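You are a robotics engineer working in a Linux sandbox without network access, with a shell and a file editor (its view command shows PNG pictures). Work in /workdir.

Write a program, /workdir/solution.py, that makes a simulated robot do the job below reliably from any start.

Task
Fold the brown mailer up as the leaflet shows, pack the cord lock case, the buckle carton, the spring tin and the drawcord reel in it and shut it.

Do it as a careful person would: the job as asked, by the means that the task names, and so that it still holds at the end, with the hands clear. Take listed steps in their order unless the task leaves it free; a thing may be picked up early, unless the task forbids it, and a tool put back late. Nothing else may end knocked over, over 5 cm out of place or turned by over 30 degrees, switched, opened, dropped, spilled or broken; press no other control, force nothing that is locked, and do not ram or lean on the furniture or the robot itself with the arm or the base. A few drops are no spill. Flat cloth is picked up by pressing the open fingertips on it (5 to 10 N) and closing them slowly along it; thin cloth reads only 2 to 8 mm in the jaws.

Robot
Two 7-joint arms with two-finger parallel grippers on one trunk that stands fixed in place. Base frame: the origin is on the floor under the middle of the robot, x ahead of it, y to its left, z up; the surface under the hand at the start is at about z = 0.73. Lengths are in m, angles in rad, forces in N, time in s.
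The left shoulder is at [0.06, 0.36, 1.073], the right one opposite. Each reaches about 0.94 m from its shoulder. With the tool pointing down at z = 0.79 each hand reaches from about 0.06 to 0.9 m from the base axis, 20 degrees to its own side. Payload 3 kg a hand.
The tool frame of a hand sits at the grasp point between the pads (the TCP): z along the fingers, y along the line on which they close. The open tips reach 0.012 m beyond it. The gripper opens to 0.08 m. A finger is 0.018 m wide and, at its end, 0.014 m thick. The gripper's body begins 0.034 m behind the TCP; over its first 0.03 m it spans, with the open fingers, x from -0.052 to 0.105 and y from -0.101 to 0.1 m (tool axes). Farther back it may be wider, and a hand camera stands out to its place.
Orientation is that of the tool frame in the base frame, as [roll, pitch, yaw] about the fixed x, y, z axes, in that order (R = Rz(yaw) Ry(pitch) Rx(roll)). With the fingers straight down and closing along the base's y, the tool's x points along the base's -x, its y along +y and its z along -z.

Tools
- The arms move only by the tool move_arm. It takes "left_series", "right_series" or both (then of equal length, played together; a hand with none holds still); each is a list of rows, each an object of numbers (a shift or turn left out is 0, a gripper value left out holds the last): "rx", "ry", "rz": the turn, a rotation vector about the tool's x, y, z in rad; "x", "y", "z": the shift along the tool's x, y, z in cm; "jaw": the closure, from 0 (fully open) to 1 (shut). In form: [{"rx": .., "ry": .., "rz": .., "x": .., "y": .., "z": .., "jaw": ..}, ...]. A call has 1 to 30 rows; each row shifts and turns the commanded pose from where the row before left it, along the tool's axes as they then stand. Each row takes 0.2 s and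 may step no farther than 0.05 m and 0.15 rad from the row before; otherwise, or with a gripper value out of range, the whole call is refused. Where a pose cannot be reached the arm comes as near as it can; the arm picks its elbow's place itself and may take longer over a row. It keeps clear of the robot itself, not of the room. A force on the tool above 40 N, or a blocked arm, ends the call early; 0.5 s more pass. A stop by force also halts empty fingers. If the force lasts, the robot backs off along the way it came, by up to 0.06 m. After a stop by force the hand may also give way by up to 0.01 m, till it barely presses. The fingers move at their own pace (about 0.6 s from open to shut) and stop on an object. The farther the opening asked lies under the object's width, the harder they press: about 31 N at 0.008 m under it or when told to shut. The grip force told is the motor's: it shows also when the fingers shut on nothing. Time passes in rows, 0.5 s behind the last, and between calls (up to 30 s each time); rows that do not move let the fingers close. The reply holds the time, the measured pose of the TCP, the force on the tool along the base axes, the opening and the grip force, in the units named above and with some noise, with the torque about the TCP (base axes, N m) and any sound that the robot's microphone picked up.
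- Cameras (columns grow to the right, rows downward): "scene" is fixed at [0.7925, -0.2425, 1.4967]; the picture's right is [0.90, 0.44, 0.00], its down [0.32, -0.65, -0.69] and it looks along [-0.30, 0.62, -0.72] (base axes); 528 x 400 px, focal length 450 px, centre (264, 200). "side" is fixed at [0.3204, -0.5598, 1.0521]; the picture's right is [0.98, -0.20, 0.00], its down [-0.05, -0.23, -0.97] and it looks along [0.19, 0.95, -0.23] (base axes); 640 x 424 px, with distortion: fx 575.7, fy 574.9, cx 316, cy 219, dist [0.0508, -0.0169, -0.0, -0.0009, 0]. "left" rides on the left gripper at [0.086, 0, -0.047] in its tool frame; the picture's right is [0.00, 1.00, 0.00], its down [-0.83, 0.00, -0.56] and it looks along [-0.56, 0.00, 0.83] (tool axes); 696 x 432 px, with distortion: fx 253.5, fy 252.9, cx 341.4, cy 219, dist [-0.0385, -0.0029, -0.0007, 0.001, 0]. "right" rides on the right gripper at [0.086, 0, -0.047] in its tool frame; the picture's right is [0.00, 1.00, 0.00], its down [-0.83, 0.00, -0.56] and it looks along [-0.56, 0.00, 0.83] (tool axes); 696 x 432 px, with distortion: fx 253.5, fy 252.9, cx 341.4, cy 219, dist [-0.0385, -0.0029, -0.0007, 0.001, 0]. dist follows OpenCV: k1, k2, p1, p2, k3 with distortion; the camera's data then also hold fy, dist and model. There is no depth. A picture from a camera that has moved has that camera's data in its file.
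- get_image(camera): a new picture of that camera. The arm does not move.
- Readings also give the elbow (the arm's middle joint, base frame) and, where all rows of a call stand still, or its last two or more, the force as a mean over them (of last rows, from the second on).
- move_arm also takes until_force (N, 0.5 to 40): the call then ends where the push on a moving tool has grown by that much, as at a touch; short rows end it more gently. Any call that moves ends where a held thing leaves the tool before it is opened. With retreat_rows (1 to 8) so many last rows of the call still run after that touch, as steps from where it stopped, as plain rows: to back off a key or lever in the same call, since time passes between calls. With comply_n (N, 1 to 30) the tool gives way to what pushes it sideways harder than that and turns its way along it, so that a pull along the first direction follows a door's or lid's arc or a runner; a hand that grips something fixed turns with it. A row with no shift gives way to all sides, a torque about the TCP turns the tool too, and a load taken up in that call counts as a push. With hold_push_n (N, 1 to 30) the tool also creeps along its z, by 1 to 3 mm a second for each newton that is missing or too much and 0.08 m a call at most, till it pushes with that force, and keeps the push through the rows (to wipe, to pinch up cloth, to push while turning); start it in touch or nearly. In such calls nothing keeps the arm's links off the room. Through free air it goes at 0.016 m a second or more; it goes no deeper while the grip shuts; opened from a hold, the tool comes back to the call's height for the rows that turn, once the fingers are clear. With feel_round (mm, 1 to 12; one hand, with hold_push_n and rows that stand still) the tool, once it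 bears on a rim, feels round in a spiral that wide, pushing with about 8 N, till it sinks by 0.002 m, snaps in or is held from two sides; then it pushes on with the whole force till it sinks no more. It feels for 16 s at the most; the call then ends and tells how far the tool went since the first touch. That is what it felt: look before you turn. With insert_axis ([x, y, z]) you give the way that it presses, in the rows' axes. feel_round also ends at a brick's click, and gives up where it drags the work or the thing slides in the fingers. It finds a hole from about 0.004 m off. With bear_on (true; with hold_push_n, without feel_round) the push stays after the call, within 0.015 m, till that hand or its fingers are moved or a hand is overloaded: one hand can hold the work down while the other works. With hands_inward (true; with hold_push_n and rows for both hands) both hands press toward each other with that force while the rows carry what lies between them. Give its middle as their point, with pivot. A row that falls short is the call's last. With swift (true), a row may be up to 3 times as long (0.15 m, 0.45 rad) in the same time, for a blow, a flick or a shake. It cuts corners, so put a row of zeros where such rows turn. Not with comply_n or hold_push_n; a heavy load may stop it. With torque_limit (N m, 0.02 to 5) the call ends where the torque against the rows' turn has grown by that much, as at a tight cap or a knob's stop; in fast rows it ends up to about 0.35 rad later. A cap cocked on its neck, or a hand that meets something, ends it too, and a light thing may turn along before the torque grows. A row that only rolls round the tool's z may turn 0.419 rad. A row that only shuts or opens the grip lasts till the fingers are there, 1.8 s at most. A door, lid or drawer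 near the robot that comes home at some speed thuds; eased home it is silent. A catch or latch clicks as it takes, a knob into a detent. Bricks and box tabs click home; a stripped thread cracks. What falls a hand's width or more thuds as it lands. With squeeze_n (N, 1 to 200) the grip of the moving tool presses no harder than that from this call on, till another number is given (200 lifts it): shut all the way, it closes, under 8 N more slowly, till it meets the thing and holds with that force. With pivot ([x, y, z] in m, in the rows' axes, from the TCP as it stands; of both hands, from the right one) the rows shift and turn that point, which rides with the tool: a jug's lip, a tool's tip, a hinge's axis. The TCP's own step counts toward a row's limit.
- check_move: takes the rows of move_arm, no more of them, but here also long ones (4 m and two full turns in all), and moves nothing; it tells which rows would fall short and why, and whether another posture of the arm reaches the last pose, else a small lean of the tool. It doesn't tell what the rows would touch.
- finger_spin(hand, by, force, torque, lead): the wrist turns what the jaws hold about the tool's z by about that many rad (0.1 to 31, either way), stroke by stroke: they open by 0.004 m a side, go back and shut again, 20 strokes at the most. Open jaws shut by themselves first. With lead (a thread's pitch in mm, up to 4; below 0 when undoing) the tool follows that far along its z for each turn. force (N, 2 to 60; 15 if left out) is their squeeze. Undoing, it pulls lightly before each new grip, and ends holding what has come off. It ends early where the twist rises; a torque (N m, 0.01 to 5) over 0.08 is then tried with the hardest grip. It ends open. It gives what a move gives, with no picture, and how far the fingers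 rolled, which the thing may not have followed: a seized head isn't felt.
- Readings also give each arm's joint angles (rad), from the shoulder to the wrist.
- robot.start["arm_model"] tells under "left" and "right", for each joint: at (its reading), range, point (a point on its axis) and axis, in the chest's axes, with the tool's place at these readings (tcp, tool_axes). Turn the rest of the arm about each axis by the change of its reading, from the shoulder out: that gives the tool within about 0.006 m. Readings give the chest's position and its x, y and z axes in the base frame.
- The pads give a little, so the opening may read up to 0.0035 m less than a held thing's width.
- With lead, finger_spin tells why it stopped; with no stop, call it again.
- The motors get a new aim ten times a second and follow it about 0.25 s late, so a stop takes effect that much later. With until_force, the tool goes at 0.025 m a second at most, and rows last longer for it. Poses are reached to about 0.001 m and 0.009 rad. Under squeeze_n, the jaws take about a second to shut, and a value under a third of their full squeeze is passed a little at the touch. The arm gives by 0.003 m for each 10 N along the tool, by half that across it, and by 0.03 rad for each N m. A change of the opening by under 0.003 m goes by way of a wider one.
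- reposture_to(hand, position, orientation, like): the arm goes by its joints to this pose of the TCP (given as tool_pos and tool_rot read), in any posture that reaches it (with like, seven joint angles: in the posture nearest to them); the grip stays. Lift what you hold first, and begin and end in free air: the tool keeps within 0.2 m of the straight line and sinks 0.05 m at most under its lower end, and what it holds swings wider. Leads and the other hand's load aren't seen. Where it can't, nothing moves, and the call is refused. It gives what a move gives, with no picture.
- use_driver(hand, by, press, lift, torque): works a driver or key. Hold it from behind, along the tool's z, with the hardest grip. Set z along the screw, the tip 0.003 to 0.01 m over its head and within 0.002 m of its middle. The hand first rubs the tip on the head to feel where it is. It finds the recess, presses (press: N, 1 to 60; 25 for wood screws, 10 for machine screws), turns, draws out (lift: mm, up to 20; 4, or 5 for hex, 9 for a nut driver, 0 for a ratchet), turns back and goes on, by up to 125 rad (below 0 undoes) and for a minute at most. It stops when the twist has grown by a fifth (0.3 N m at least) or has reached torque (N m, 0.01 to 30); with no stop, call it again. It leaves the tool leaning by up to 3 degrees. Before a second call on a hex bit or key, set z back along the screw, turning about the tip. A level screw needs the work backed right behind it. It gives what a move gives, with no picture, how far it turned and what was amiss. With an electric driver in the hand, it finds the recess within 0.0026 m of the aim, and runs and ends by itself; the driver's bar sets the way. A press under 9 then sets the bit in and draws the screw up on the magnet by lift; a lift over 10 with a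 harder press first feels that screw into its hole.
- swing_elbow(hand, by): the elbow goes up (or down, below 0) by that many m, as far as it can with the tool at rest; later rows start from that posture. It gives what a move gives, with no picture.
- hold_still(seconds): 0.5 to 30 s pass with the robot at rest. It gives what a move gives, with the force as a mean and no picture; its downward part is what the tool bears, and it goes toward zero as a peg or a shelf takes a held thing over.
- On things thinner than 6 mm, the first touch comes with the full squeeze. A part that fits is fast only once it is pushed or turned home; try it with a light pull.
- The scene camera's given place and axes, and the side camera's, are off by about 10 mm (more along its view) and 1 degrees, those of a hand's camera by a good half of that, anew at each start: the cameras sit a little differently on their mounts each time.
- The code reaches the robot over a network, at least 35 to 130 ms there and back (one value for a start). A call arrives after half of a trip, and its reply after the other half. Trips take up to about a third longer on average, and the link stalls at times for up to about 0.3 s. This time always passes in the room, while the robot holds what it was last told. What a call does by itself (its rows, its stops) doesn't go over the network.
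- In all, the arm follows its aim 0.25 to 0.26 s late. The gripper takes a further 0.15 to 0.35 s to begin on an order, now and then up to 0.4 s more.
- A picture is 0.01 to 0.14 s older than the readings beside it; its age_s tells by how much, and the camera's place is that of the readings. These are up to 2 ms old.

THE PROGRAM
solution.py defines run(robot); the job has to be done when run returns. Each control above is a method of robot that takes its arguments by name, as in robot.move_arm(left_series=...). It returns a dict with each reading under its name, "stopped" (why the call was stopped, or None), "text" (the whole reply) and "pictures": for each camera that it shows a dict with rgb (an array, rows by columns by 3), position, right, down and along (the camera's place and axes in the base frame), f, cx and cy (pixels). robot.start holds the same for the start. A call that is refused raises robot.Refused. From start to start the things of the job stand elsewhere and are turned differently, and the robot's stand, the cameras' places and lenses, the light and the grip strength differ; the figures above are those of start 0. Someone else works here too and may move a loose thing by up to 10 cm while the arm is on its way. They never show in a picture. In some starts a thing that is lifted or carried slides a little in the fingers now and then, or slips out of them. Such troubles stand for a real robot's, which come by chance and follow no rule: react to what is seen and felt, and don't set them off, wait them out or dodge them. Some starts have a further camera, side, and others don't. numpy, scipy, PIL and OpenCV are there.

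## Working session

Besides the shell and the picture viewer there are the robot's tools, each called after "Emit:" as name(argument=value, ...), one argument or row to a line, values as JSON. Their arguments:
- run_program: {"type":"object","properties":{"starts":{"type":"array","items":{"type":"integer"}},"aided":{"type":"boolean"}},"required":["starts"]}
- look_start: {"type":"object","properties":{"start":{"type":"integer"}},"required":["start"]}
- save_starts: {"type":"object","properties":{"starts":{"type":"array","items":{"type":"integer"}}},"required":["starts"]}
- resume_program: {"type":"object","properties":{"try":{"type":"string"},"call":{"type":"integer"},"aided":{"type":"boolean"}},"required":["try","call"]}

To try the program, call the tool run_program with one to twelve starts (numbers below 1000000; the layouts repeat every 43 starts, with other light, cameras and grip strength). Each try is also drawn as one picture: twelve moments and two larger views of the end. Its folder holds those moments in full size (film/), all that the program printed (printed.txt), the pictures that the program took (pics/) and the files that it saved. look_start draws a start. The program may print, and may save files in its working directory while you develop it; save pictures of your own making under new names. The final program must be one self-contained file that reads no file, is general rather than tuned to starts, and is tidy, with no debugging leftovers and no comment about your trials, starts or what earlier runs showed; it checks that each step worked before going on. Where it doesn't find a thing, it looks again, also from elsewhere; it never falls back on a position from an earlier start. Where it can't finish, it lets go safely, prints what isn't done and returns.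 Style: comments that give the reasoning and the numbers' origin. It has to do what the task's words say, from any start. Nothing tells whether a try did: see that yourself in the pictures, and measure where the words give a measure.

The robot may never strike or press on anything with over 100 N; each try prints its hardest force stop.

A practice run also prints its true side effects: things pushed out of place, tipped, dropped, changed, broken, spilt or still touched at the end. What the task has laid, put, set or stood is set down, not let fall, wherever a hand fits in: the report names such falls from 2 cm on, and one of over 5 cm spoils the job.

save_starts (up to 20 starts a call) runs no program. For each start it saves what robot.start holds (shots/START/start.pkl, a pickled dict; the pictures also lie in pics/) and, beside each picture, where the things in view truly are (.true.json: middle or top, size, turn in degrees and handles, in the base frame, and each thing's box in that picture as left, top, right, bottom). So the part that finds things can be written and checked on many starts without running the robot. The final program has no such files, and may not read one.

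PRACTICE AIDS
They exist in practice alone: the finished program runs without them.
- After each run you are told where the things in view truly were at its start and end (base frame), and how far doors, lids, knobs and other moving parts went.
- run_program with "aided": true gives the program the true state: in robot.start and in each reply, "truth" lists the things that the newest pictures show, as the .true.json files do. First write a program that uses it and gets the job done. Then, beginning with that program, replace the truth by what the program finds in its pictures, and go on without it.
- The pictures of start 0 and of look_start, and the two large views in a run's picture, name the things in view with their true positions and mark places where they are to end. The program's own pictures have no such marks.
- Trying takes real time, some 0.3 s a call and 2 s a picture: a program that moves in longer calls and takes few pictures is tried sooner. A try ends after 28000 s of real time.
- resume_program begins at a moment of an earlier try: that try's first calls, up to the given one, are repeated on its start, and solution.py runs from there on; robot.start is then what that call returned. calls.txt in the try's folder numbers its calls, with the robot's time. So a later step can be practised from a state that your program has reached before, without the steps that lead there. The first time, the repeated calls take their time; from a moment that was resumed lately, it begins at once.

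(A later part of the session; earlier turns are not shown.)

```bash
cd /workdir; sed -n 1,400p src/g_fold.py
```

```text
# ---------------------------------------------------------------- raising the front and back walls
# A crease springs back: bent to an angle, it comes to rest at about 0.6 of what that angle has over 14 degrees.
# So whatever has to stay up by itself is bent well beyond its place. Waypoints are in the mailer's frame.

def turned_round(way):
    """The same waypoints with the camera on the other side of the fingers."""
    return [(w[0], w[1] @ np.diag([-1.0, -1.0, 1.0]), *w[2:]) for w in way]


def variants():
    """The ways of doing a thing from either side, with the camera either way round."""
    return [lambda way, side=side, turn=turn: turn(on_side(side, way)) for side in (1, -1) for turn in (list, turned_round)]


# The corners of the shut fingertips' end, in the tool frame.
TIP_CORNERS = np.array([(x, y, TIP) for x in (-9, 9) for y in (-13.5, 13.5)])


def wedge(turn, roll, tilt, y, z):
    """The shut fingertips before the front wall, with their foremost corner at y and their lowest at z."""
    R = rot(X, tilt) @ rot(Y, roll) @ rot(Z, turn) @ down(-Y)
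    corners = TIP_CORNERS @ R.T
    return vec(35, y - corners[:, 1].max(), z - corners[:, 2].min()), R, 0


def under_front(angle, reach):
    """The leaning fingertips' foremost corner on the front wall's outside, at this reach from its crease."""
    return wedge(0, 0, 25, -55.5 - reach * cos(angle) - HALF_CARD * sin(angle), reach * sin(angle) - 7.6)


WRIGGLE = [wedge(*w) for w in ((-8, 5, 3, -109.5, 0), (-8, 11, 5, -109, 0), (0, 11, 6, -109, 0), (8, 11, 7, -108.5, 0),
                               (8, 8, 15, -107.5, 0), (8, 4, 24, -105, 0), (4, 0, 25, -102, 3))]


def lift_edge(bot, hand, variant):
    """The fingertips are too blunt to slip under card that lies flat. So one is pressed against the edge (at
    y = -113) and carries it up by friction as the hand rolls; the hand then swivels the other in below it."""
    bot.go(hand, variant([wedge(-8, 0, 2, -121, 4)]), step=8)
    bot.go(hand, variant([wedge(-8, 0, 2, -120, 0)] * 2 + [wedge(-8, 0, 2, -109.5, 0)]), step=2, again=0)
    # Where the edge is as seen, it holds the hand back by 3 mm; the rest is what the look was off by.
    off = 0
    while off < 6 and bot.short(hand)[1] + 3 > 1.2:
        bot.shift(hand, 2 * Y, step=2, again=0)
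        off += 2
    off += bot.short(hand)[1] + 3
    bot.go(hand, variant([moved(w, y=off) for w in WRIGGLE]), step=1.5, turn=0.035, again=0)
    # The edge may stay caught on the fingertips' corner. So it is only lifted till it will rest 30 mm high.
    bot.go(hand, variant([under_front(a, np.interp(a, [20, 35, 65], [49, 48, 52])) for a in range(20, 66, 5)]), step=6)
    bot.go(hand, variant([under_front(*p) for p in ((45, 52), (25, 54), (18, 70))]), step=12)


def raise_front(bot):
    """One hand holds the blank down; the other works its fingertips under the front wall and pushes it over."""
    rest = bot.state.get('front', 0)
    if rest > 44:
        return
    push = [under_front(14, 68)] + [under_front(a, 42) for a in range(22, 108, 5)]
    work = [wedge(-8, 0, 2, -124, 20), *WRIGGLE, push[8], push[-1], under_front(30, 85)]
    # The holding fingertips touch at z = 18, behind the rising wall. Out of line with the push, they let the blank swivel.
    holds = [(abs(x - 35) / 14, [(vec(x, y, z), lean(away, tilt) @ down(camera * away), 78) for z in (50, 23, 14)])
             for x, y, away in ((35, 40, Y), (35, 72, X), (35, 72, -X), (0, 40, Y), (75, 72, X), (-5, 72, -X), (-40, 72, -X), (-75, 72, -X))
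             for tilt, camera in ((25, 1), (25, -1), (38, -1))]
    options = []
    for worker in OTHER:
        bot.set_frame(worker, bot.state)
        options += [(*bot.plan(worker, variant(work)), worker, variant) for variant in variants()]
    least, best = UNREACHABLE, None
    for q, cost, worker, variant in sorted(options, key=lambda option: option[1]):
        for swivel, hold in holds:
            if cost + swivel < least:
                swept = bot.arm[worker].balls(q)
                total = cost + swivel + bot.plan(OTHER[worker], variant(hold), None, swept)[1]
                if total < least:
                    least, best = total, (worker, variant, variant(hold), swept)
    if not best:
        raise Trouble('the front wall is out of reach')
    worker, variant, hold, swept = best
    holder = OTHER[worker]
    bot.approach(holder, hold, swept)
    bot.holding[holder] = 'base'
    bot.go(holder, hold[1:2], step=15)
    bot.go(holder, hold[2:], step=4)
    bot.press(holder, 28)
    # Leaning, it has pushed the blank along; drawn back a little, it is ready to take the other hand's push.
    bot.shift(holder, -1.5 * Y)
    bot.approach(worker, variant(work))
    bot.expect({'front': max(rest, 20)})
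    if rest < 22:
        lift_edge(bot, worker, variant)
    bot.go(worker, variant(push), step=7)
    bot.wait(3)
    bot.go(worker, variant(push[:1:-3] + work[-1:]), step=15)
    bot.rise(worker)
    bot.check(worker, {'front': (55, 44, 80)})
    bot.park(worker)
    bot.release(holder)
    bot.rise(holder)


def front_grip(angle, lift=0, opening=None, up=50, x=63, tilt=25):
    """The jaws on the front wall, which stands at this angle; the hand leans outward along the wall."""
    Q = rot(X, 90 - angle)
    return vec(x, -55.5, HALF_CARD + lift) + Q @ Z * up, Q @ lean(X, tilt) @ down(X), opening


def rocked(state, way):
    """Waypoints on the front wall, where the lid's weight has rocked the base up about the back crease."""
    Q, hinge = rot(X, -state.get('base', 0)), vec(0, 55.5, HALF_CARD)
    return [(hinge + Q @ (p - hinge), Q @ R, opening) for p, R, opening in way]


def pinch(bot, hand, way, kind, leave_room=None):
    """Comes in along the way's first two waypoints and shuts the jaws on the card."""
    bot.approach(hand, way, leave_room)
    bot.holding[hand] = kind
    bot.go(hand, way[1:2], step=15)
    bot.grip(hand, 0)
    still_pinched(bot, hand)


def still_pinched(bot, hand):
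    if not 1.5 < bot.width(hand) < 8:
        raise Trouble(f'the {hand} hand has no hold of the {bot.holding[hand]}')


def carry_places(start, goal, step=20):
    """The places that the blank passes, turning about its middle (y = 80), which goes straight."""
    def middle(place):
        return vec(place['x'] - 80 * sin(place['yaw']), place['y'] + 80 * cos(place['yaw']))

    turn = wrap(goal['yaw'] - start['yaw'])
    places = []
    for share in np.linspace(0, 1, 2 + int(max(distance(start, goal), 4 * abs(turn)) / step)):
        (x, y), yaw = middle(start) + share * (middle(goal) - middle(start)), start['yaw'] + share * turn
        places.append({'x': x + 80 * sin(yaw), 'y': y - 80 * cos(yaw), 'yaw': yaw})
    return places


def bring(bot, goal):
    """Carries the mailer to the goal by its front wall, in two goes where one arm cannot turn it so far."""
    def way_of(hand, variant, tilt, places):
        angle = max(64, bot.state['front'])
        # Lifted by 45 mm it clears what lies about; the tuck's end trails on the table.
        grips = variant([front_grip(a, lift, w, up, 58, tilt) for a, lift, w, up in
                         ((angle, 0, 44, 95), (angle, 0, 44, 49), (max(angle, 70), 45, 0, 49), (max(angle, 70), 0, 0, 49))])
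        way = rocked(bot.state, grips[:2])
        for place, grip in [(place, grips[2]) for place in places] + [(places[-1], grips[3])]:
            R = rot(Z, place['yaw'])
            way.append(bot.to_frame(hand, (vec(place['x'], place['y'], TABLE) + R @ grip[0], R @ grip[1])))
        return way

    for _ in range(3):
        if near(bot.state, goal, bot.leeway, 0.3 * bot.leeway):
            return
        for hand in OTHER:
            bot.release(hand)
            bot.set_frame(hand, bot.state)
        whole = carry_places(bot.state, goal, 60)
        options = []
        for penalty, places in ((0, whole), (8, whole[:len(whole) // 2 + 1])):
            options += [(bot.plan(hand, way_of(hand, variant, tilt, places))[1] + penalty, hand, variant, tilt, places)
                        for hand in OTHER for variant in variants() for tilt in (0, 25)]
            cost, *best = min(options, key=lambda option: option[0])
            if cost < 8:
                break
        hand, places = best[0], best[-1]
        pinch(bot, hand, way_of(*best), 'front wall')
        way = way_of(*best)
        bot.go(hand, way[2:-1], step=20, turn=0.1)
        bot.go(hand, way[-1:], step=12)
        bot.expect(places[-1])
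        bot.release(hand)
        bot.rise(hand)
        bot.look([hand], {'front': 15})
    if not near(bot.state, goal, 20, 6):
        raise Trouble('the mailer is not at the place of work')


def tip_up_base(bot):
    """The back wall has no free edge to get under. So the lid is held down and the base is swung up about the
    back crease by the front wall; laid down again, it leaves the lid standing off the table."""
    def grip(angle, opening=None, up=48):
        return front_grip(angle, 0, opening, up, 55, 0)

    def tipped(angle):
        # The front wall leans back meanwhile, so that the hand can stay nearly upright.
        return moved(grip(angle + np.interp(angle, [0, 25, 65], [72, 50, 30])), y=111 * (1 - cos(angle)), z=111 * sin(angle))

    if bot.state.get('back', 0) > 12 and bot.state['front'] > 60:
        return
    bring(bot, bot.first_place)
    angle = max(64, bot.state['front'])
    hold = [(vec(*p), lean(-X, 25) @ down(-X), 70) for p in
            ((-64, 165, 40), (-64, 165, 22), (-64, 165, 12), (-64, 165, 32), (-194, 165, 82), (-194, 125, 182))]
    work = rocked(bot.state, [grip(angle, 44, 95), grip(angle)]) + [tipped(25), tipped(50), tipped(65), grip(125)]
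    bot.set_frame('right', bot.state)
    bot.approach('left', hold, bot.sweep('right', work))
    bot.holding['left'] = 'lid'
    bot.go('left', hold[1:2])
    bot.go('left', hold[2:3] * 2, step=4)
    pinch(bot, 'right', work, 'front wall')
    bot.expect({'base': 14, 'back': 14, 'lid': 5})
    bot.go('right', [tipped(a) for a in [*range(0, 65, 5), *range(65, 29, -5)]], step=12)
    bot.go('left', hold[3:])
    del bot.holding['left']
    bot.go('right', [tipped(a) for a in range(25, -1, -5)], step=12)
    still_pinched(bot, 'right')
    bot.go('right', [grip(a) for a in [*range(79, 126, 7), 125]])
    bot.wait(4)
    bot.go('right', [grip(a) for a in range(121, 71, -7)])
    bot.release('right')
    bot.rise('right')
    bot.check('right', {'front': (70, 60, 85), 'back': (18, 10, 40), 'base': (16, -5, 40)})


def raise_back(bot):
    """The left hand's fingers get under the tuck's end and push lid and back wall over; the right holds a flap down."""
    def push(angle, reach, tilt, up=0):
        """The fingers' side, `up` mm from their end, at this reach from the back crease."""
        point = vec(np.interp(angle, [70, 110], [40, -45]), 55.5 + reach * cos(angle), reach * sin(angle))
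        return touching(point, lean(Y, tilt) @ down(-Y), (9, 0, TIP - up), 0)

    def under_tuck(angle):
        # The tuck's end (217 mm out) is let slide down the fingers: friction then helps to lift it and cannot jam it.
        return push(angle, 217, np.interp(angle, [20, 60], [15, 33]), np.interp(angle - rest, [0, 8, 40], [30, 22, 15]))

    if bot.state['back'] > 65:
        return
    bring(bot, bot.first_place)
    # The holding hand stands clear of the wing's sweep, and upright, so that its camera passes over low things.
    hold = [(vec(188, 0, z), down(X), 80) for z in (55, 19, 12)]
    bot.approach('right', hold)
    bot.holding['right'] = 'flap'
    bot.go('right', hold[1:2], step=12)
    bot.go('right', hold[2:], step=4)
    bot.press('right', 22)
    bot.expect({'base': 0})
    rest = bot.state['back'] + 0.73 * bot.state.get('lid', 0)
    under = [moved(under_tuck(rest), y=20, z=40), moved(under_tuck(rest), y=10)] + [under_tuck(a) for a in np.arange(rest + 8, 62, 8)]
    # Pushed there, the lid's crease bears 0.7 of the back crease's load and bends by 10 degrees without giving. Nearer
    # in it would bear less, but on the way the fingertips catch in the tuck's crease (166 mm out) and buckle the lid.
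    over = [push(a, np.interp(a, [70, 80], [195, 188]), np.interp(a, [120, 140], [35, 25])) for a in (*range(70, 131, 10), 139)]
    bot.approach('left', under + over)
    bot.go('left', under[1:] + over[:-1], step=20)
    bot.go('left', over[-1:], step=8)
    bot.wait(12)
    bot.expect({'back': 74})
    bot.go('left', over[::-1] + [push(55, 215, 20)], step=30)
    bot.rise('left')
    bot.release('right')
    bot.rise('right')
    bot.check('right', {'back': (76, 65, 90), 'lid': (4, -8, 14)})


# ---------------------------------------------------------------- ears and side walls
# Waypoints are written for the right side and mirrored for the left.

def lid_grip(hand, angle, lift=0, opening=None, out=0, bend=0):
    """The jaws on the lid's upper corner, the back wall standing at this angle."""
    Q, way_in = rot(X, angle + bend), unit([-1, -1, 0])
    crease = vec(0, 55.5, HALF_CARD + lift) + rot(X, angle) @ Y * 58
    return on_side(SIDE[hand], [(crease + Q @ (vec(74, 99.5, 0) - out * way_in), Q @ axes(way_in, -Z), opening)])[0]


def hold_lid(bot, hand):
    """Takes the lid's corner, where the hand is out of the other's way, slides the mailer to the place of work
    and presses it down."""
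    if bot.holding.get(hand) == 'lid':
        return
    if not near(bot.state, bot.place, 200, 15):
        bring(bot, bot.place)
    angle, bend = bot.state['back'], bot.state.get('lid', 0)
    bot.set_frame(hand, bot.state)
    way = [lid_grip(hand, angle, 0, 60, 70, bend), lid_grip(hand, angle, bend=bend)]
    shift = rot(Z, -bot.state['yaw']) @ vec(bot.place['x'] - bot.state['x'], bot.place['y'] - bot.state['y'], 0)
    pinch(bot, hand, way + [moved(lid_grip(hand, *p), *shift) for p in ((92, 0), (70, 85))], 'lid')
    if not near(bot.state, bot.place, 0.75 * bot.leeway, 0.2 * bot.leeway):
        bot.release(OTHER[hand])
        bot.set_frame(hand, bot.place)
        bot.go(hand, [lid_grip(hand, angle, 2, bend=bend)], step=15, turn=0.05)
        bot.expect(bot.place)
    bot.go(hand, [lid_grip(hand, angle, -4, bend=bend)], step=2)
    bot.go(hand, [lid_grip(hand, 82, -4)], step=6)
    bot.expect({'back': 82, 'lid': 0})


def back_ear_start(angle):
    """The rear finger's pad behind the back ear; the open jaws then reach round it."""
    out = rot(Z, -0.6 * max(angle, 0)) @ X
    opening = np.interp(angle, [10, 50], [44, 26])
    point = vec(90, 59, 32) + rot(Z, -angle) @ vec(35, HALF_CARD, 0)
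    return touching(point, lean(out, 22) @ down(out), (-9, -opening / 2, TIP), opening)


def back_ear_push(angle):
    """The inner finger of the open hand against the back ear, 38 mm from its crease."""
    along, normal = rot(Z, -angle) @ X, rot(Z, -angle) @ Y
    # The middle of the fingertip keeps this far from the card's middle.
    away = HALF_CARD + 7.5 * abs(normal[0]) + 9 * abs(normal[1])
    # While the outer finger is far out, it keeps above the things that stand beside the work (40 mm high).
    crease = vec(90, 59, np.interp(angle, [48, 88], [48, 30]))
    return touching(crease + 38 * along + away * normal, lean(-Y, 15) @ down(-Y), (0, 47.5, TIP), 80)


def fold_back_ear(bot, hand):
    """Bends the ear to 145 degrees, so that it rests at 73. The wing above it leaves no room for a pinch."""
    start, push = back_ear_start, back_ear_push
    parts = [([moved(start(-12), 45, 0, 30), moved(start(-12), 24, 0, 9), start(-12)], 45),
             ([start(a) for a in range(0, 81, 10)], 10),
             ([start(a) for a in (60, 40, 20)] + [moved(start(20), 40, -10, 10), moved(start(20), 60, -20, 60),
                                                  moved(push(28), 35, -10, 32), moved(push(28), 30)], 45),
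             ([push(a) for a in range(28, 149, 10)], 10),
             ([push(a) for a in range(138, 57, -20)] + [moved(push(58), 20, 0, 4), moved(push(58), 20, -10, 35)], 45)]
    bot.approach(hand, on_side(SIDE[hand], [w for way, _ in parts for w in way[::2]]))
    for way, step in parts:
        bot.go(hand, on_side(SIDE[hand], way), step=step)


def fold_front_ear(bot, hand):
    """Pinches the ear and turns it about its crease. A push would tip the front wall in and dig the ear into the flap."""
    def grip(angle, opening=None):
        turn = rot(X, 6) @ rot(Z, angle)  # the front wall is kept at 84 degrees, so that the ear rises as it turns
        return vec(90, -55.5, HALF_CARD) + turn @ vec(35, 0, 36), turn @ down(X), opening

    def way(turn):
        rest = bot.state.get(f'{hand} front ear', 0)
        astride = moved(grip(rest, 40), y=4 - 38 * cos(bot.state['front']))
        return turn(on_side(SIDE[hand], [moved(astride, z=55), astride]
                            + [grip(a) for a in [*np.arange(rest, 142, 8), 142, 142, *range(134, 77, -8)]]
                            + [grip(76, 24)] * 3 + [moved(grip(76), z=55)]))

    bot.set_frame(hand, bot.state)
    turn = min((list, turned_round), key=lambda turn: bot.plan(hand, way(turn)[::3], bot.balls(OTHER[hand]))[1])
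    pinch(bot, hand, way(turn), 'front ear')
    bot.go(hand, way(turn)[2:])
    del bot.holding[hand]


def fold_ears(bot, hand):
    for ear, fold in ((f'{hand} back ear', fold_back_ear), (f'{hand} front ear', fold_front_ear)):
        if ear not in bot.settled:
            fold(bot, hand)
            bot.rise(hand)
            bot.check(hand, {ear: (73, 55, 180)})
            bot.settle({ear: 73})


def flap_ramp(angle, tilt, y=-28):
    """The side of the shut fingers, 22 mm from their end, under the tip of the side flap (122 mm long)."""
    tip = vec(93.4, y, HALF_CARD) + rot(Y, -angle) @ vec(122, 0, -HALF_CARD)
    return touching(tip, lean(X, tilt) @ down(X), (-9, 0, TIP - 22), 0)


def flap_peg(x, z, tilt, turn, y):
    """The shut fingertips with their innermost corner at x and z."""
    R = lean(X, tilt) @ down(rot(Z, -turn) @ X)
    corner = min(TIP_CORNERS @ R.T, key=lambda corner: corner[0])
    return vec(x - corner[0], y, z - corner[2]), R, 0


def raise_flap(bot, hand):
    """The other hand lifts the mailer by 85 mm; this one gets under the side flap, which rises on it as the
    mailer comes down again, and pushes it upright."""
    def holder_at(lift):
        # Aloft, the back wall is let lean back, or the base would hang down.
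        return lid_grip(holder, np.interp(lift, [0, 40], [78, 70]), lift)

    holder, side = OTHER[hand], SIDE[hand]
    lifts = vec(85, 80, 73, 65, 55, 45, 35, 25, 15, 7, 0, -3.5)
    heights = np.maximum(0, 0.92 * lifts)
    ramp = [moved(flap_ramp(np.degrees(np.arcsin((heights[0] - z) / 122)), 29, -15), 3, 0, z) for z in heights]
    under = [moved(ramp[0], 28, 0, 40), moved(ramp[0], 28), ramp[0]]
    up = [flap_ramp(a, 35) for a in (44, 50, 56)] + [flap_peg(95 + 98 * cos(a), HALF_CARD + 98 * sin(a), 35, 0, -28)
                                                    for a in range(64, 95, 6)]
    bot.approach(hand, on_side(side, [moved(under[0], z=30)] + under + ramp[::3] + up[::2]))
    bot.go(holder, [holder_at(z) for z in (3, 20, 85)], step=20, turn=0.1)
    bot.go(hand, on_side(side, under), step=18)
    bot.together({holder: [holder_at(z) for z in lifts], hand: on_side(side, ramp)}, step=12)
    bot.go(hand, on_side(side, up), step=12)
    bot.wait(2)
    bot.go(hand, on_side(side, up[::-2] + [moved(up[0], 30)]), step=30)
    bot.rise(hand)
    bot.check(hand, {f'{hand} outer wall': (46, 30, 70)})
    still_pinched(bot, holder)


def prepare_side(bot, hand):
    """Folds in the ears of this hand's side, and leaves the side flap resting half raised."""
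    holder = OTHER[hand]
    if bot.state.get(f'{hand} outer wall', 0) > 28:
        return
    hold_lid(bot, holder)
    fold_ears(bot, hand)
    raise_flap(bot, hand)
    # If the lid has slid in the jaws, it is taken anew for the next step.
    if np.abs(bot.to_frame(holder, (vec(bot.state['x'], bot.state['y'], TABLE), np.eye(3)))[0]).max() > 5:
        bot.release(holder)
```

```bash
cd /workdir; sed -n 400,728p src/g_fold.py; cat dev/mock2.py
```

```text
# ---------------------------------------------------------------- rolling the side walls in

def straddle(pad, z, opening, y=-12):
    """The jaws across the side wall, the inner pad at x = pad and the fingertips at z."""
    return vec(pad + opening / 2, y, z + TIP), down(-Y), opening


def corner_grip(x, y, z, opening, turn, tilt=0, roll=0):
    """The jaws aslant across the front corner, given by the outer finger's pad."""
    out, along = rot(Z, -turn) @ X, rot(Z, -turn) @ Y
    return touching(vec(x, y, z), lean(out, tilt) @ lean(-along, roll) @ down(-along), (0, -opening / 2, TIP), opening)


def flap_upright(bot, hand):
    """Waypoints from beside the resting flap till it stands nearly upright, with the hand turning meanwhile."""
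    # The ears press the flap down as their walls are set upright. At 14 degrees the fingertips graze the table.
    angle = bot.state[f'{hand} outer wall']
    angle = 14 if angle < 36 else min(angle - 13, 50)
    # While the hand is low it leans little, so that its camera passes over what stands beside the work.
    ramp = [flap_ramp(a, np.interp(a, [14, 35, 48], [12, 25, 35])) for a in np.linspace(angle, 60, 5)]
    return [moved(ramp[0], 25, 0, 40), moved(ramp[0], 25)] + ramp + [flap_peg(135, 91, 35, 30, -25)]


def wall_angles(hand, *angles):
    return dict(zip((f'{hand} outer wall', f'{hand} wall top', f'{hand} inner wall'), angles))


def is_curled(bot, hand):
    """Whether the flap has been rolled before and has sprung back."""
    return wrap(bot.state.get(f'{hand} wall top', 0) + bot.state.get(f'{hand} inner wall', 0) - 90) > -20


def push_curled(bot, hand, y):
    """The outer finger pushes a curled flap upright; the inner one then comes over its end and presses it down."""
    def grips(*places):
        return on_side(SIDE[hand], [corner_grip(x, y, z, opening, 0, tilt) for x, z, opening, tilt in places])

    # The hand tips outward meanwhile, or the inner finger would meet the flap's end and unroll it.
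    upright = grips((156, 90, 80, 0), (156, 30, 80, 0), (128, 40, 80, 10), (110, 47, 80, 24), (97, 50, 80, 35))
    over = grips(*[(96, 50, 56, 35)] * 4, (96, 49, 54, 18), (97, 46, 50, 0), (97, 35, 50, 0))
    bot.approach(hand, upright + over)
    bot.go(hand, upright[1:], step=10)
    bot.go(hand, over, step=5, turn=0.06)


def set_front(bot, hand, angle, tilt):
    """Pinches the front wall, if it is not held yet, and presses it down at this angle."""
    if bot.holding.get(hand) != 'front wall':
        way = [front_grip(bot.state['front'], 0, opening, up, 68, tilt) for opening, up in ((50, 100), (None, 50))]
        pinch(bot, hand, on_side(SIDE[hand], way), 'front wall')
    bot.go(hand, on_side(SIDE[hand], [front_grip(angle, -3.5, x=68, tilt=tilt)] * 2), step=2)
    bot.expect({'front': min(angle, 89)})


def seat_wall(bot, hand, y):
    """Closes the jaws on the doubled wall and presses its top down with the palm till both tabs click home."""
    def both_pads(z, opening, x=90):
        return straddle(x - opening / 2, z, opening, y)

    def go(way, **options):
        bot.go(hand, on_side(SIDE[hand], way), **options)

    bot.clicks, bot.holding[hand] = 0, 'side wall'
    go([straddle(*p, y) for p in ((52, 33, 45), (57, 28, 40), (62, 24, 35), (67, 22, 30), (72, 22, 24), (78, 22, 18))], step=4)
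    go([both_pads(20, 14, 88)] * 2, step=6)
    # The wall is three cards thick, 9.4 mm, or up to 20 while its tabs stand on the base. A hard grip would pry its top up.
    bot.grip(hand, 0, squeeze=10)
    if bot.width(hand) > 26:
        raise Trouble(f'the {hand} inner wall is jammed')
    if bot.width(hand) < 6:
        bot.expect(wall_angles(hand, 18, 30, 0))
        raise Trouble(f'the {hand} flap has slipped past the finger')
    if bot.holding[OTHER[hand]] == 'lid':
        # The front ear props the wall's top up unless the front wall is upright. The back ear is now
        # clamped in the doubled wall, so the other hand is free to change over.
        bot.expect({**wall_angles(hand, 90, 85, 95), 'front': 83, 'back': 87, 'lid': 3})
        try:
            set_front(bot, OTHER[hand], 90, 27)
        except (Trouble, bot.robot.Refused):
            bot.release(OTHER[hand])
            set_front(bot, OTHER[hand], 90, 21)
    # The tabs slip into their slots only while the wall is held loosely.
    for light in (9, 7, 4):
        bot.grip(hand, light)
        go([both_pads(12, light)], step=3)
        go([both_pads(9, light)] * 2, step=3)
        go([both_pads(9, 14)] * 3)
        go([straddle(70, 9, 30, y)] * 2 + [straddle(70, 25, 30, y)])
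        if bot.clicks >= 2:
            break
        go([both_pads(20, 14, 88)] * 2, step=6)
        bot.grip(hand, 0)
    bot.park(OTHER[hand])
    bot.release(hand)
    bot.rise(hand)
    # Where clicks were missed, the look has to tell.
    if bot.clicks < 2:
        bot.check(hand, wall_angles(hand, (90, 80, 100), (86, 60, 120), (94, 60, 130)))
    bot.settle({**wall_angles(hand, 90, 88, 92), f'{hand} front ear': 90, f'{hand} back ear': 90})
    bot.look([hand])


def roll_wall(bot, hand, fold, y):
    """Lets fold() put the flap over the ears, then seats it. Let go of too soon, a flap springs back curled."""
    try:
        if is_curled(bot, hand):
            push_curled(bot, hand, y)
        else:
            fold(bot)
        seat_wall(bot, hand, y)
    except Trouble:
        if is_curled(bot, hand):
            bot.expect({**wall_angles(hand, 42, 52, 62), **({'front': 68, 'back': 70} if hand == 'right' else {})})
        raise


def fold_right_flap(bot):
    """The ears fit under the wall's top only if the front and back walls stand upright. The left hand sets the
    back wall so; the right catches the front wall with its outer finger while the inner one folds the flap over."""
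    up = flap_upright(bot, 'right') + [flap_peg(*p) for p in ((128, 93, 35, 60, -25), (120, 94, 32, 90, -28),
                                                              (107, 95, 26, 110, -30), (95, 96, 18, 125, -34))]
    catch = [corner_grip(120, -78, 76, 56, 55, 20, 4)] + [
        corner_grip(*p, 66, 70, 23, 12) for p in ((110, -90, 68), (100, -92, 58), (92, -90, 49), (92, -74, 49), (92, -54.5, 49))]
    fold = [corner_grip(*p) for p in ((93, -54, 48, 64, 60, 18, 12), (94, -53.5, 47, 60, 50, 11, 12), (95, -52.5, 43, 56, 43, 4, 8))]
    square = [corner_grip(*p) for p in ((97, -53, 42, 54, 25), (98, -50, 42, 52, 10), (98, -40, 40, 50, 0), (97, -22, 35, 50, 0))]
    bot.approach('right', up + catch + fold + square)
    bot.go('right', up[1:] + catch[:2], step=11)
    bot.go('left', [lid_grip('left', 92, -6, bend=-1)], step=8)
    bot.go('right', catch[2:], step=8)
    bot.expect(wall_angles('right', 90, 90, 30))
    bot.go('right', fold, step=5, turn=0.08)
    bot.go('right', square, step=6, turn=0.1)


def fold_left_flap(bot):
    """The outer finger pushes the flap over, the inner one draws its end down inside."""
    up = flap_upright(bot, 'left') + [flap_peg(*p) for p in ((128, 93, 35, 60, -20), (120, 94, 32, 90, -12),
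                                                             (107, 95, 26, 90, -12), (95, 96, 18, 90, -12))]
    over = [straddle(*p) for p in ((90, 98, 50), (72, 88, 50), (60, 76, 50), (50, 63, 55))]
    inside = [straddle(*p) for p in ((48, 50, 55), (47, 44, 50), (47, 35, 50))]
    bot.approach('left', on_side(-1, up + over + inside))
    # Till the flap is up, the front wall is drawn outward: upright, its ear would dig into the flap and jam it.
    set_front(bot, 'right', 84, 25)
    bot.go('left', on_side(-1, up[1:]), step=12)
    set_front(bot, 'right', 90, 25)
    bot.expect(wall_angles('left', 90, 90, 30))
    bot.go('left', on_side(-1, over), step=8)
    bot.go('left', on_side(-1, inside), step=5)


def roll_right(bot):
    if 'right inner wall' not in bot.settled:
        hold_lid(bot, 'left')
        roll_wall(bot, 'right', fold_right_flap, -22)


def roll_left(bot):
    """The right wall now keeps the back wall up."""
    if 'left inner wall' not in bot.settled:
        bot.release('left')
        bring(bot, bot.place)
        set_front(bot, 'right', 90, 25)
        roll_wall(bot, 'left', fold_left_flap, -12)
    bot.settle({'front': 89, 'base': 0})


# ---------------------------------------------------------------- shutting the lid

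def sideways(tilt=75):
    return lean(X, tilt) @ down(-X)


def hold_ledge(bot, hand):
    """Lays both fingers on a side wall's top (61 mm high) and presses with about 20 N. They spread as wide as
    that side's wing allows, so that the mailer cannot swivel."""
    y, opening = (-1, 76) if f'{hand} wing' in bot.settled else (-17, 50)

    def ledge(z):
        return touching(vec(91, y, 61 + z), sideways(79), (-9, 0, TIP), opening)

    if bot.holding.get(hand) == 'ledge':
        return
    way = on_side(SIDE[hand], [moved(ledge(30), 50), ledge(12), ledge(0), ledge(-8)])
    bot.approach(hand, way)
    bot.holding[hand] = 'ledge'
    bot.go(hand, way[1:3], step=25)
    bot.go(hand, way[3:] * 2, step=3)


def bend_tuck(bot):
    """The left hand pinches the tuck and turns it about its crease, while the lid gives way backward."""
    def grip(lid, tuck, out=0, opening=None):
        R, Q = lean(X, 55) @ down(-X), rot(X, lid + tuck)
        return vec(0, 55.5, 59.5) + rot(X, lid) @ Z * 107.6 + Q @ (vec(62, 0, 35) - out * R[:, 2]), Q @ R, opening

    if bot.state.get('tuck', 0) > 30:
        return
    bring(bot, bot.place)
    hold_ledge(bot, 'right')
    start = bot.state['back'] + bot.state['lid'] - 90, bot.state.get('tuck', 0)
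    bent, rest = (-12, 100), (-1, 50)
    pinch(bot, 'left', on_side(-1, [grip(*start, 50, 50), grip(*start), grip(*bent), grip(*rest, 60)]), 'tuck')
    bot.go('left', on_side(-1, [grip(*angles) for angles in
                                [*np.linspace(start, bent, 12), *[bent] * 4, *np.linspace(bent, rest, 7)]]))
    bot.grip('left', 24)
    bot.go('left', on_side(-1, [grip(*rest, 60)]))
    del bot.holding['left']
    bot.rise('left')
    bot.expect({'lid': 4})
    bot.check('left', {'tuck': (46, 30, 70)})


def bend_wing(bot, hand):
    """A finger pushes the wing round from behind; the jaws then squeeze it flat on the lid, so that it rests at 93."""
    def push(angle):
        opening, reach = np.interp(angle, [30, 70, 90, 135], [10, 40, 40, 28]), np.interp(angle, [60, 90, 135], [40, 27, 32])
        # The front finger pushes first, with its outer face; from 90 degrees on it pulls with its pad.
        spot = (9, -opening / 2 - np.interp(angle, [70, 90], [13.5, 0]), TIP)
        return touching(vec(82, 55.5, 120) + rot(Z, -angle) @ vec(reach, HALF_CARD, 0), sideways(), spot, opening)

    def go(way, **options):
        bot.go(hand, on_side(SIDE[hand], way), **options)

    if bot.state.get(f'{hand} wing', 0) > 84:
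        return
    bring(bot, bot.place)
    hold_ledge(bot, OTHER[hand])
    behind = moved(push(-12), y=22)
    bot.approach(hand, on_side(SIDE[hand], [moved(behind, 40), behind, push(50), push(135)]))
    go([behind])
    go([push(a) for a in range(0, 91, 10)], step=8)
    go([push(a) for a in range(99, 136, 9)], step=6)
    (x, _, z), R, _ = moved(push(135), -3)
    go([(vec(x, 51, z), R, 18), (vec(x, 53, z), R, 10)])
    go([(vec(x, 54, z), R, 3)] * 6)
    go([(vec(x, 45, z), R, 50)] * 3 + [(vec(x + 90, 45, z), R, 50)])
    bot.rise(hand)
    bot.check(hand, {f'{hand} wing': (95, 84, 180)})
    bot.settle({f'{hand} wing': 95})


def lid_slope(bot):
    return 180 - bot.state['back'] - bot.state['lid']


def on_tuck(x, slope, tuck, face):
    """The point 30 mm from the tuck's crease, on its outer (1) or inner (-1) face."""
    return vec(x, 55.5, 59.5) + rot(X, -slope) @ (-107.6 * Y + rot(X, tuck) @ vec(0, -30, face * HALF_CARD))


def lift_lid(bot):
    """Pushes the lid up again by the tuck's inside."""
    under = [touching(on_tuck(68, slope, bot.state['tuck'], -1), sideways(), (9, 13.5, TIP), 0)
             for slope in np.linspace(lid_slope(bot), 92, 9)]
    way = [moved(under[0], 40, 0, -8), moved(under[0], z=-8), *under[1:], moved(under[-1], 45)]
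    bot.approach('right', way)
    bot.go('right', way[1:], step=12)
    bot.rise('right')
    bot.check('right', {'lid': (25, -10, 42), 'tuck': (40, 10, 75)})


def tip_lid(bot):
    """Pushes the lid down from behind, so that it rests leaning forward."""
    def on_lid(slope):
        point = vec(68, 55.5, 59.5) + rot(X, -slope) @ vec(0, -90, HALF_CARD)
        return touching(point, sideways(), (-9, -13.5, TIP), 0)

    bot.approach('right', [moved(on_lid(98), 60), on_lid(98), on_lid(30)])
    bot.go('right', [on_lid(98)])
    bot.go('right', [on_lid(a) for a in range(90, 29, -5)], step=10)
    bot.go('right', [on_lid(a) for a in range(40, 71, 10)] + [moved(on_lid(70), 40, 0, 30)])
    bot.expect({'lid': 27})


def over_lid(y, z):
    """The upright, open hand, given by its rear pad."""
    return touching(vec(0, y, z), down(X), (0, -25, TIP), 50)


def tuck_in(bot):
    """The open jaws stand like a roof over the lid's front edge: the front finger bends the tuck in, then the
    rear one presses the lid down till the tuck is behind the front wall."""
    def roof(slope, tuck, tilt, opening):
        # The back wall gives way by 3 mm.
        return touching(on_tuck(0, slope, tuck, 1) + 3 * Y, lean(-Y, tilt) @ down(X), (0, opening / 2, TIP), opening)

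    # The rear finger keeps well off the lid at first: it would catch in the tuck's crease.
    low = max(lid_slope(bot) - 12, 35)
    bend = [roof(*r) for r in np.linspace((lid_slope(bot), bot.state['tuck'], 0, 60), (low, 110, 0, 56), 7)]
    # Opened by 42 mm and tipped by 45 degrees less the lid's slope, the jaws have both fingertips on the card.
    # Bent to 112 degrees, the tuck's end passes 12 mm behind the front wall.
    lower = [roof(slope, 112, 45 - slope, 42) for slope in np.linspace(low, 20, 7)]
    bot.approach('right', [moved(bend[0], z=30)] + bend + lower)
    bot.go('right', bend + lower, step=4, turn=0.06)
    # The creases alone push back with 3 N at the most.
    if bot.force('right')[2] > 10:
        bot.expect({'lid': 35, 'tuck': 55})
        raise Trouble('the tuck has landed on the front wall')
    # The rear finger keeps the lid down while the front one rises clear of the front wall.
    _, y, z = lower[-1][0] + lower[-1][1] @ vec(0, -21, TIP)
    bot.go('right', [over_lid(y, z - 3), over_lid(y - 5, 68)], step=4, turn=0.06)


def shut_lid(bot):
    """The left hand holds the mailer down while the right one shuts it."""
    if bot.state['lid'] < 18:
        bring(bot, bot.place)
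    hold_ledge(bot, 'left')
    bot.release('right')
    # After a miss the lid rests so low that the tuck, as it is bent in, would meet the front wall's outside.
    if 20 < lid_slope(bot) < 48:
        lift_lid(bot)
    if bot.state['lid'] < 18:
        tip_lid(bot)
    if lid_slope(bot) > 20:
        tuck_in(bot)
    else:
        bot.approach('right', [over_lid(-30, 110), over_lid(-30, 60)])
    bot.go('right', [over_lid(-30, 59.5)] * 2, step=4)
    bot.wait(2)
    bot.rise('right')
    bot.release('left')
    bot.rise('left')
    bot.expect({'lid': 180 - bot.state['back'], 'tuck': 90})
    bot.look_from_both_sides()
    if abs(lid_slope(bot)) > 10:
        raise Trouble('the lid has not stayed shut')
"""kinematics-only check of src/ over the layouts: mock2.py [-v] starts..."""
import sys,glob,time,os
os.environ['OMP_NUM_THREADS']=os.environ['OPENBLAS_NUM_THREADS']='1'
from data import *
exec(compile(''.join(open(f).read() for f in sorted(glob.glob('/workdir/src/[a-z]_*.py'))),'/workdir/solution.py','exec'))
cv2.setNumThreads(1)
np.set_printoptions(precision=1,suppress=True,linewidth=200)
VERB='-v' in sys.argv
class Mock:
    class Refused(Exception): pass
    def __init__(s,n):
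        s.st,s.T,s.m=load(n); st=s.st; s.arm={h:Arm(st['arm_model'][h],st['chest position'],st['chest axes']) for h in OTHER}
        s.q={h:np.array([st[h+'_joint angles']]) for h in OTHER}; s.w={h:.08 for h in OTHER}; s.t=0; s.cmd={h:[x[0] for x in s.arm[h].forward(s.q[h])[:2]] for h in OTHER}
        s.start=dict(st,**s.reply()); s.reset(); s.bot=None
    def reset(s): s.near={}; s.g=s.c=999; s.cost=0; s.slack=9; s.jump=0; s.swung=0; s.ring=(999,)
    def reply(s):
        r=dict(stopped=None,text='click click',clock=s.t)
        for h,a in s.arm.items():
            p,R,_,_=a.forward(s.q[h]); r.update({h+'_tool_pos':p[0]/1000,h+'_tool_rot':Rotation.from_matrix(R[0]).as_euler('xyz'),h+'_ft_force':[0,0,30*(getattr(s,'step',0)<16)],h+'_width':s.w[h],h+'_joint angles':s.q[h][0]})
        return r
    def check(s):
        B={h:s.arm[h].balls(s.q[h]) for h in OTHER}; g=gap(B['left'],B['right'])[0]; c=min(s.bot.room.clearance(some(b,0,-3))[0] for b in B.values())
        if os.environ.get('SL') and getattr(s,'step',0)==int(os.environ['SL']):
            for h,a in s.arm.items():
                sl=np.minimum(s.q[h]-a.low,a.high-s.q[h])[0]; f=sys._getframe(1)
                while f.f_code.co_name in('go','grip','shift','together','move_arm','reposture_to','approach'): f=f.f_back
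                if sl.min()<.03: print('   slack',h,sl.argmin(),f.f_code.co_name,f.f_back.f_code.co_name,f.f_lineno,s.q[h][0])
        s.g=min(s.g,g); s.c=min(s.c,c); s.slack=min(s.slack,*[np.minimum(s.q[h]-a.low,a.high-s.q[h]).min() for h,a in s.arm.items()])
        b=B['right']; d=b[0][0]-vec(s.bot.room.edge+175,s.bot.room.wall-815,TABLE+40); d=np.hypot(np.maximum(0,np.hypot(d[:,0],d[:,1])-50),np.maximum(0,d[:,2]))-b[1]; d[-2:]=999
        if d.min()<s.ring[0]:
            f=sys._getframe(1)
            while f.f_code.co_name in('go','grip','shift','rise','together','move_arm','reposture_to','swing','approach'): f=f.f_back
            s.ring=(round(d.min()),int(d.argmin())-17,f.f_code.co_name)
        if os.environ.get('LOW') and s.bot.place:
            f=sys._getframe(1)
            while f.f_code.co_name in('go','grip','shift','rise','together','move_arm','reposture_to','swing','approach','pinch'): f=f.f_back
            for h in OTHER:
                p,R,_,_=s.arm[h].forward(s.q[h]); p=p[0]; R=R[0]; w=s.w[h]*500
                P=np.array([(x,sd*(w+y),z) for x in(-9,9) for sd in(-1,1) for y,z in((0,12),(13.5,12),(17,-10),(25,-30))])@R.T+p; r_=np.zeros(len(P))
                P=np.vstack([P,HAND[:-3,:3]@R.T+p]); r_=np.r_[r_,HAND[:-3,3]]; k=P[:,2]-r_<TABLE+(25 if os.environ['LOW']=='1' else 45)
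                pl=s.bot.first_place if s.step<5 else s.bot.place
                for q_,rr in zip(P[k],r_[k]):
                    d=q_[:2]-(pl['x'],pl['y'])
                    if (d[1]+rr>150 if os.environ['LOW']=='1' else d[1]-rr<-215): s.low.setdefault((s.step,f.f_code.co_name,h[0],int(rr)),[]).append(d)
        if VERB and min(g,c)<12:
            f=sys._getframe(1)
            while f.f_code.co_name in('go','grip','shift','rise','together','move_arm','reposture_to','swing','approach'): f=f.f_back
            key=(f.f_code.co_name,f.f_lineno,'arm' if g<c else 'room'); b=B['left']; wl=s.bot.room.wall-b[0][0,:,1]-b[1]
            D=np.linalg.norm(B['left'][0][0][:,None]-B['right'][0][0],axis=2)-b[1][:,None]-b[1]
            if min(g,c)<s.near.get(key,(12,))[0]: s.near[key]=(round(min(g,c)),tuple(map(int,np.unravel_index(D.argmin(),D.shape))) if g<c else ('wall',int(wl.argmin()),round(wl.min())),s.q['left'][0],s.q['right'][0])
    def move_arm(s,left_series=None,right_series=None,**kw):
        S={h:x for h,x in(('left',left_series),('right',right_series)) if x}
        for i in range(max(map(len,S.values()))):
            for h,x in S.items():
                row=x[i]; p,R=s.cmd[h]; d=np.array([row.get(c,0) for c in'xyz'])*10; rv=[row.get('r'+c,0) for c in'xyz']
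                assert np.linalg.norm(d)<=50 and np.linalg.norm(rv)<=.15
                s.cmd[h]=p+R@d,R@Rotation.from_rotvec(rv).as_matrix(); q,_=s.arm[h].solve(s.q[h],*s.cmd[h],10); s.jump=max(s.jump,np.abs(q-s.q[h]).max()); s.q[h]=q
                if 'jaw' in row: s.w[h]=.08*(1-row['jaw'])
            s.t+=.2; s.check()
        s.t+=.6; return s.reply()
    def reposture_to(s,hand,position,orientation,like):
        s.cmd[hand]=np.array(position)*1000,Rotation.from_euler('xyz',orientation).as_matrix(); q0=s.q[hand]; q1,_=s.arm[hand].solve(np.array([like]),*s.cmd[hand],10)
        for u in np.linspace(0,1,12): s.q[hand]=q0+(q1-q0)*u; s.check()
        s.t+=3; s.cost=max(s.cost,s.bot.lastcost); return s.reply()
    def swing_elbow(s,hand,by):
        a=s.arm[hand]; s.swung+=1; h=lambda q:a.forward(q)[2][0,3,2]; h0=h(s.q[hand])
        for _ in range(60):
            c=[a.solve(s.q[hand]+d*vec(.02,0,-.02,0,0,0,0),*s.cmd[hand],10)[0] for d in(1,-1)]; q=max(c,key=h)
            if h(q)<=h(s.q[hand]) or h(q)>h0+by*1000: break
            s.q[hand]=q
        return s.reply()
    def hold_still(s,seconds): s.t+=seconds; return s.reply()
_Bot=Bot
class Bot(_Bot):
    def plan(s,*a): r=super().plan(*a); s.lastcost=r[1]; return r
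    def swing(s,hand,way,leave_room=None):
        if VERB:
            s.rise(hand); others=s.balls(OTHER[hand]); q,c=_Bot.plan(s,hand,way,others,leave_room)
            if c>9 and q is not None:
                a=s.arm[hand]; b=a.balls(q); f=sys._getframe(1)
                while f.f_code.co_name in('approach','pinch'): f=f.f_back
                D=np.linalg.norm(b[0][:,:,None]-others[0][0],axis=3)-b[1][:,None]-others[1]; sl=np.minimum(q-a.low,a.high-q)
                print('      swing',f.f_code.co_name,hand,f'{c:.0f} n{len(q)} slack {sl.min():.2f}@',*np.unravel_index(sl.argmin(),sl.shape),f'q6 {np.abs(q[:,5]).min():.2f} jump {np.abs(np.diff(q,axis=0)).max():.2f} own {a.own_clearance(b).min():.0f}@{a.own_clearance(b).argmin()} room {s.room.clearance(b).min():.0f}@{s.room.clearance(b).argmin()} gap {D.min():.0f}@',*np.unravel_index(D.argmin(),D.shape),q[0],q[len(q)//2])
        super().swing(hand,way,leave_room)
    def shot(s,hand,picture=None): return super().shot(hand,s.robot.st['pictures'][hand]) if s.robot.t==0 else s.first[hand]
    def look(s,hands,doubt=None):
        for h in hands: s.set_frame(h,s.state)
    def spot(s,name,shots,area):
        if name not in s.items: t=s.robot.T[name]; s.items[name]=dict(x=t['centre'][0]*1000,y=t['centre'][1]*1000,yaw=0 if is_round(name) else t['yaw'])
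        return True
    def width(s,hand):
        f=sys._getframe(1); return f.f_locals['grasp'][1] if 'grasp' in f.f_locals else 9.4 if f.f_code.co_name=='seat_wall' else super().width(hand)
still_pinched=lambda *a:None
_shift=shift_item
def shift_item(bot,name,swept): bot.shifts+=name[0]; return _shift(bot,name,swept)
if os.environ.get('X'): exec(open(os.environ['X']).read())
for n in [int(a) for a in sys.argv[1:] if a!='-v']:
    r=Mock(n); bot=r.bot=Bot(r); bot.first={h:bot.shot(h) for h in OTHER}; bot.shifts=''; r.low={}
    find_blank=lambda shots:r.m; fine_fit=lambda *a:(r.m,1); o=''; t0=time.time()
    for i,(name,step) in enumerate(STEPS[:int(os.environ.get('LAST',99))+1]):
        (i==8 and bot.expect({'left outer wall':30})); r.reset(); r.step=i; t=r.t; c=time.time()
        if os.environ.get('FROM') and i==int(os.environ['FROM'].split(':')[1]):
            import pickle; m=pickle.load(open(f"/workdir/runs/{os.environ['FROM'].split(':')[0]}/log.pkl",'rb'))['marks'][i]; bot.room.__dict__=m['room']
            for k in('state','items','place','first_place','high'): setattr(bot,k,m[k])
            print(bot.state)
        if os.environ.get('CURL') and i in(7,8): bot.expect(wall_angles('right' if i==7 else 'left',42,52,62))
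        if os.environ.get('CURL') and i==16: bot.expect({'lid':55,'back':88})
        try: step(bot)
        except Trouble as e:
            o+=f' !!{i} {e}'
            if VERB: print(bot.items,bot.room.wall,bot.room.edge); import traceback; print([(f.name,f.lineno) for f in traceback.extract_tb(e.__traceback__)],r.q)
            break
        for k,v in r.near.items(): print('     ',k,v)
        if VERB: print(i,name,f'sim {r.t-t:.0f} cpu {time.time()-c:.1f} cost {r.cost:.1f} gap {r.g:.0f} room {r.c:.0f} slack {r.slack:.2f} jump {r.jump:.2f}')
        bad=(f'c{r.cost:.0f}'*int(r.cost>10)+f'g{r.g:.0f}'*int(r.g<12)+f'r{r.c:.0f}'*int(r.c<5 and i>0)+f's{r.slack:.2f}'*int(r.slack<.03)+f'j{r.jump:.1f}'*int(r.jump>.6)+f'E{r.swung}'*int(r.swung>0)+f'RING{r.ring}'*int(r.ring[0]<-4))
        if bad: o+=f' {i}:{bad}'
    bot.place=bot.place or ROOM; bot.first_place=bot.first_place or ROOM; print(n,f"X{bot.first_place['x']:.0f}/{bot.place['x']:.0f} Y{bot.place['y']:.0f} sim {r.t:.0f} cpu {time.time()-t0:.0f} [{bot.shifts}]",getattr(bot,'info',''),o,flush=True)
    for k,v in r.low.items():
        if k[1] not in('pick','shift_item','put_in'): v=np.array(v); print('    ',k,v.min(0).round(),v.max(0).round())
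```

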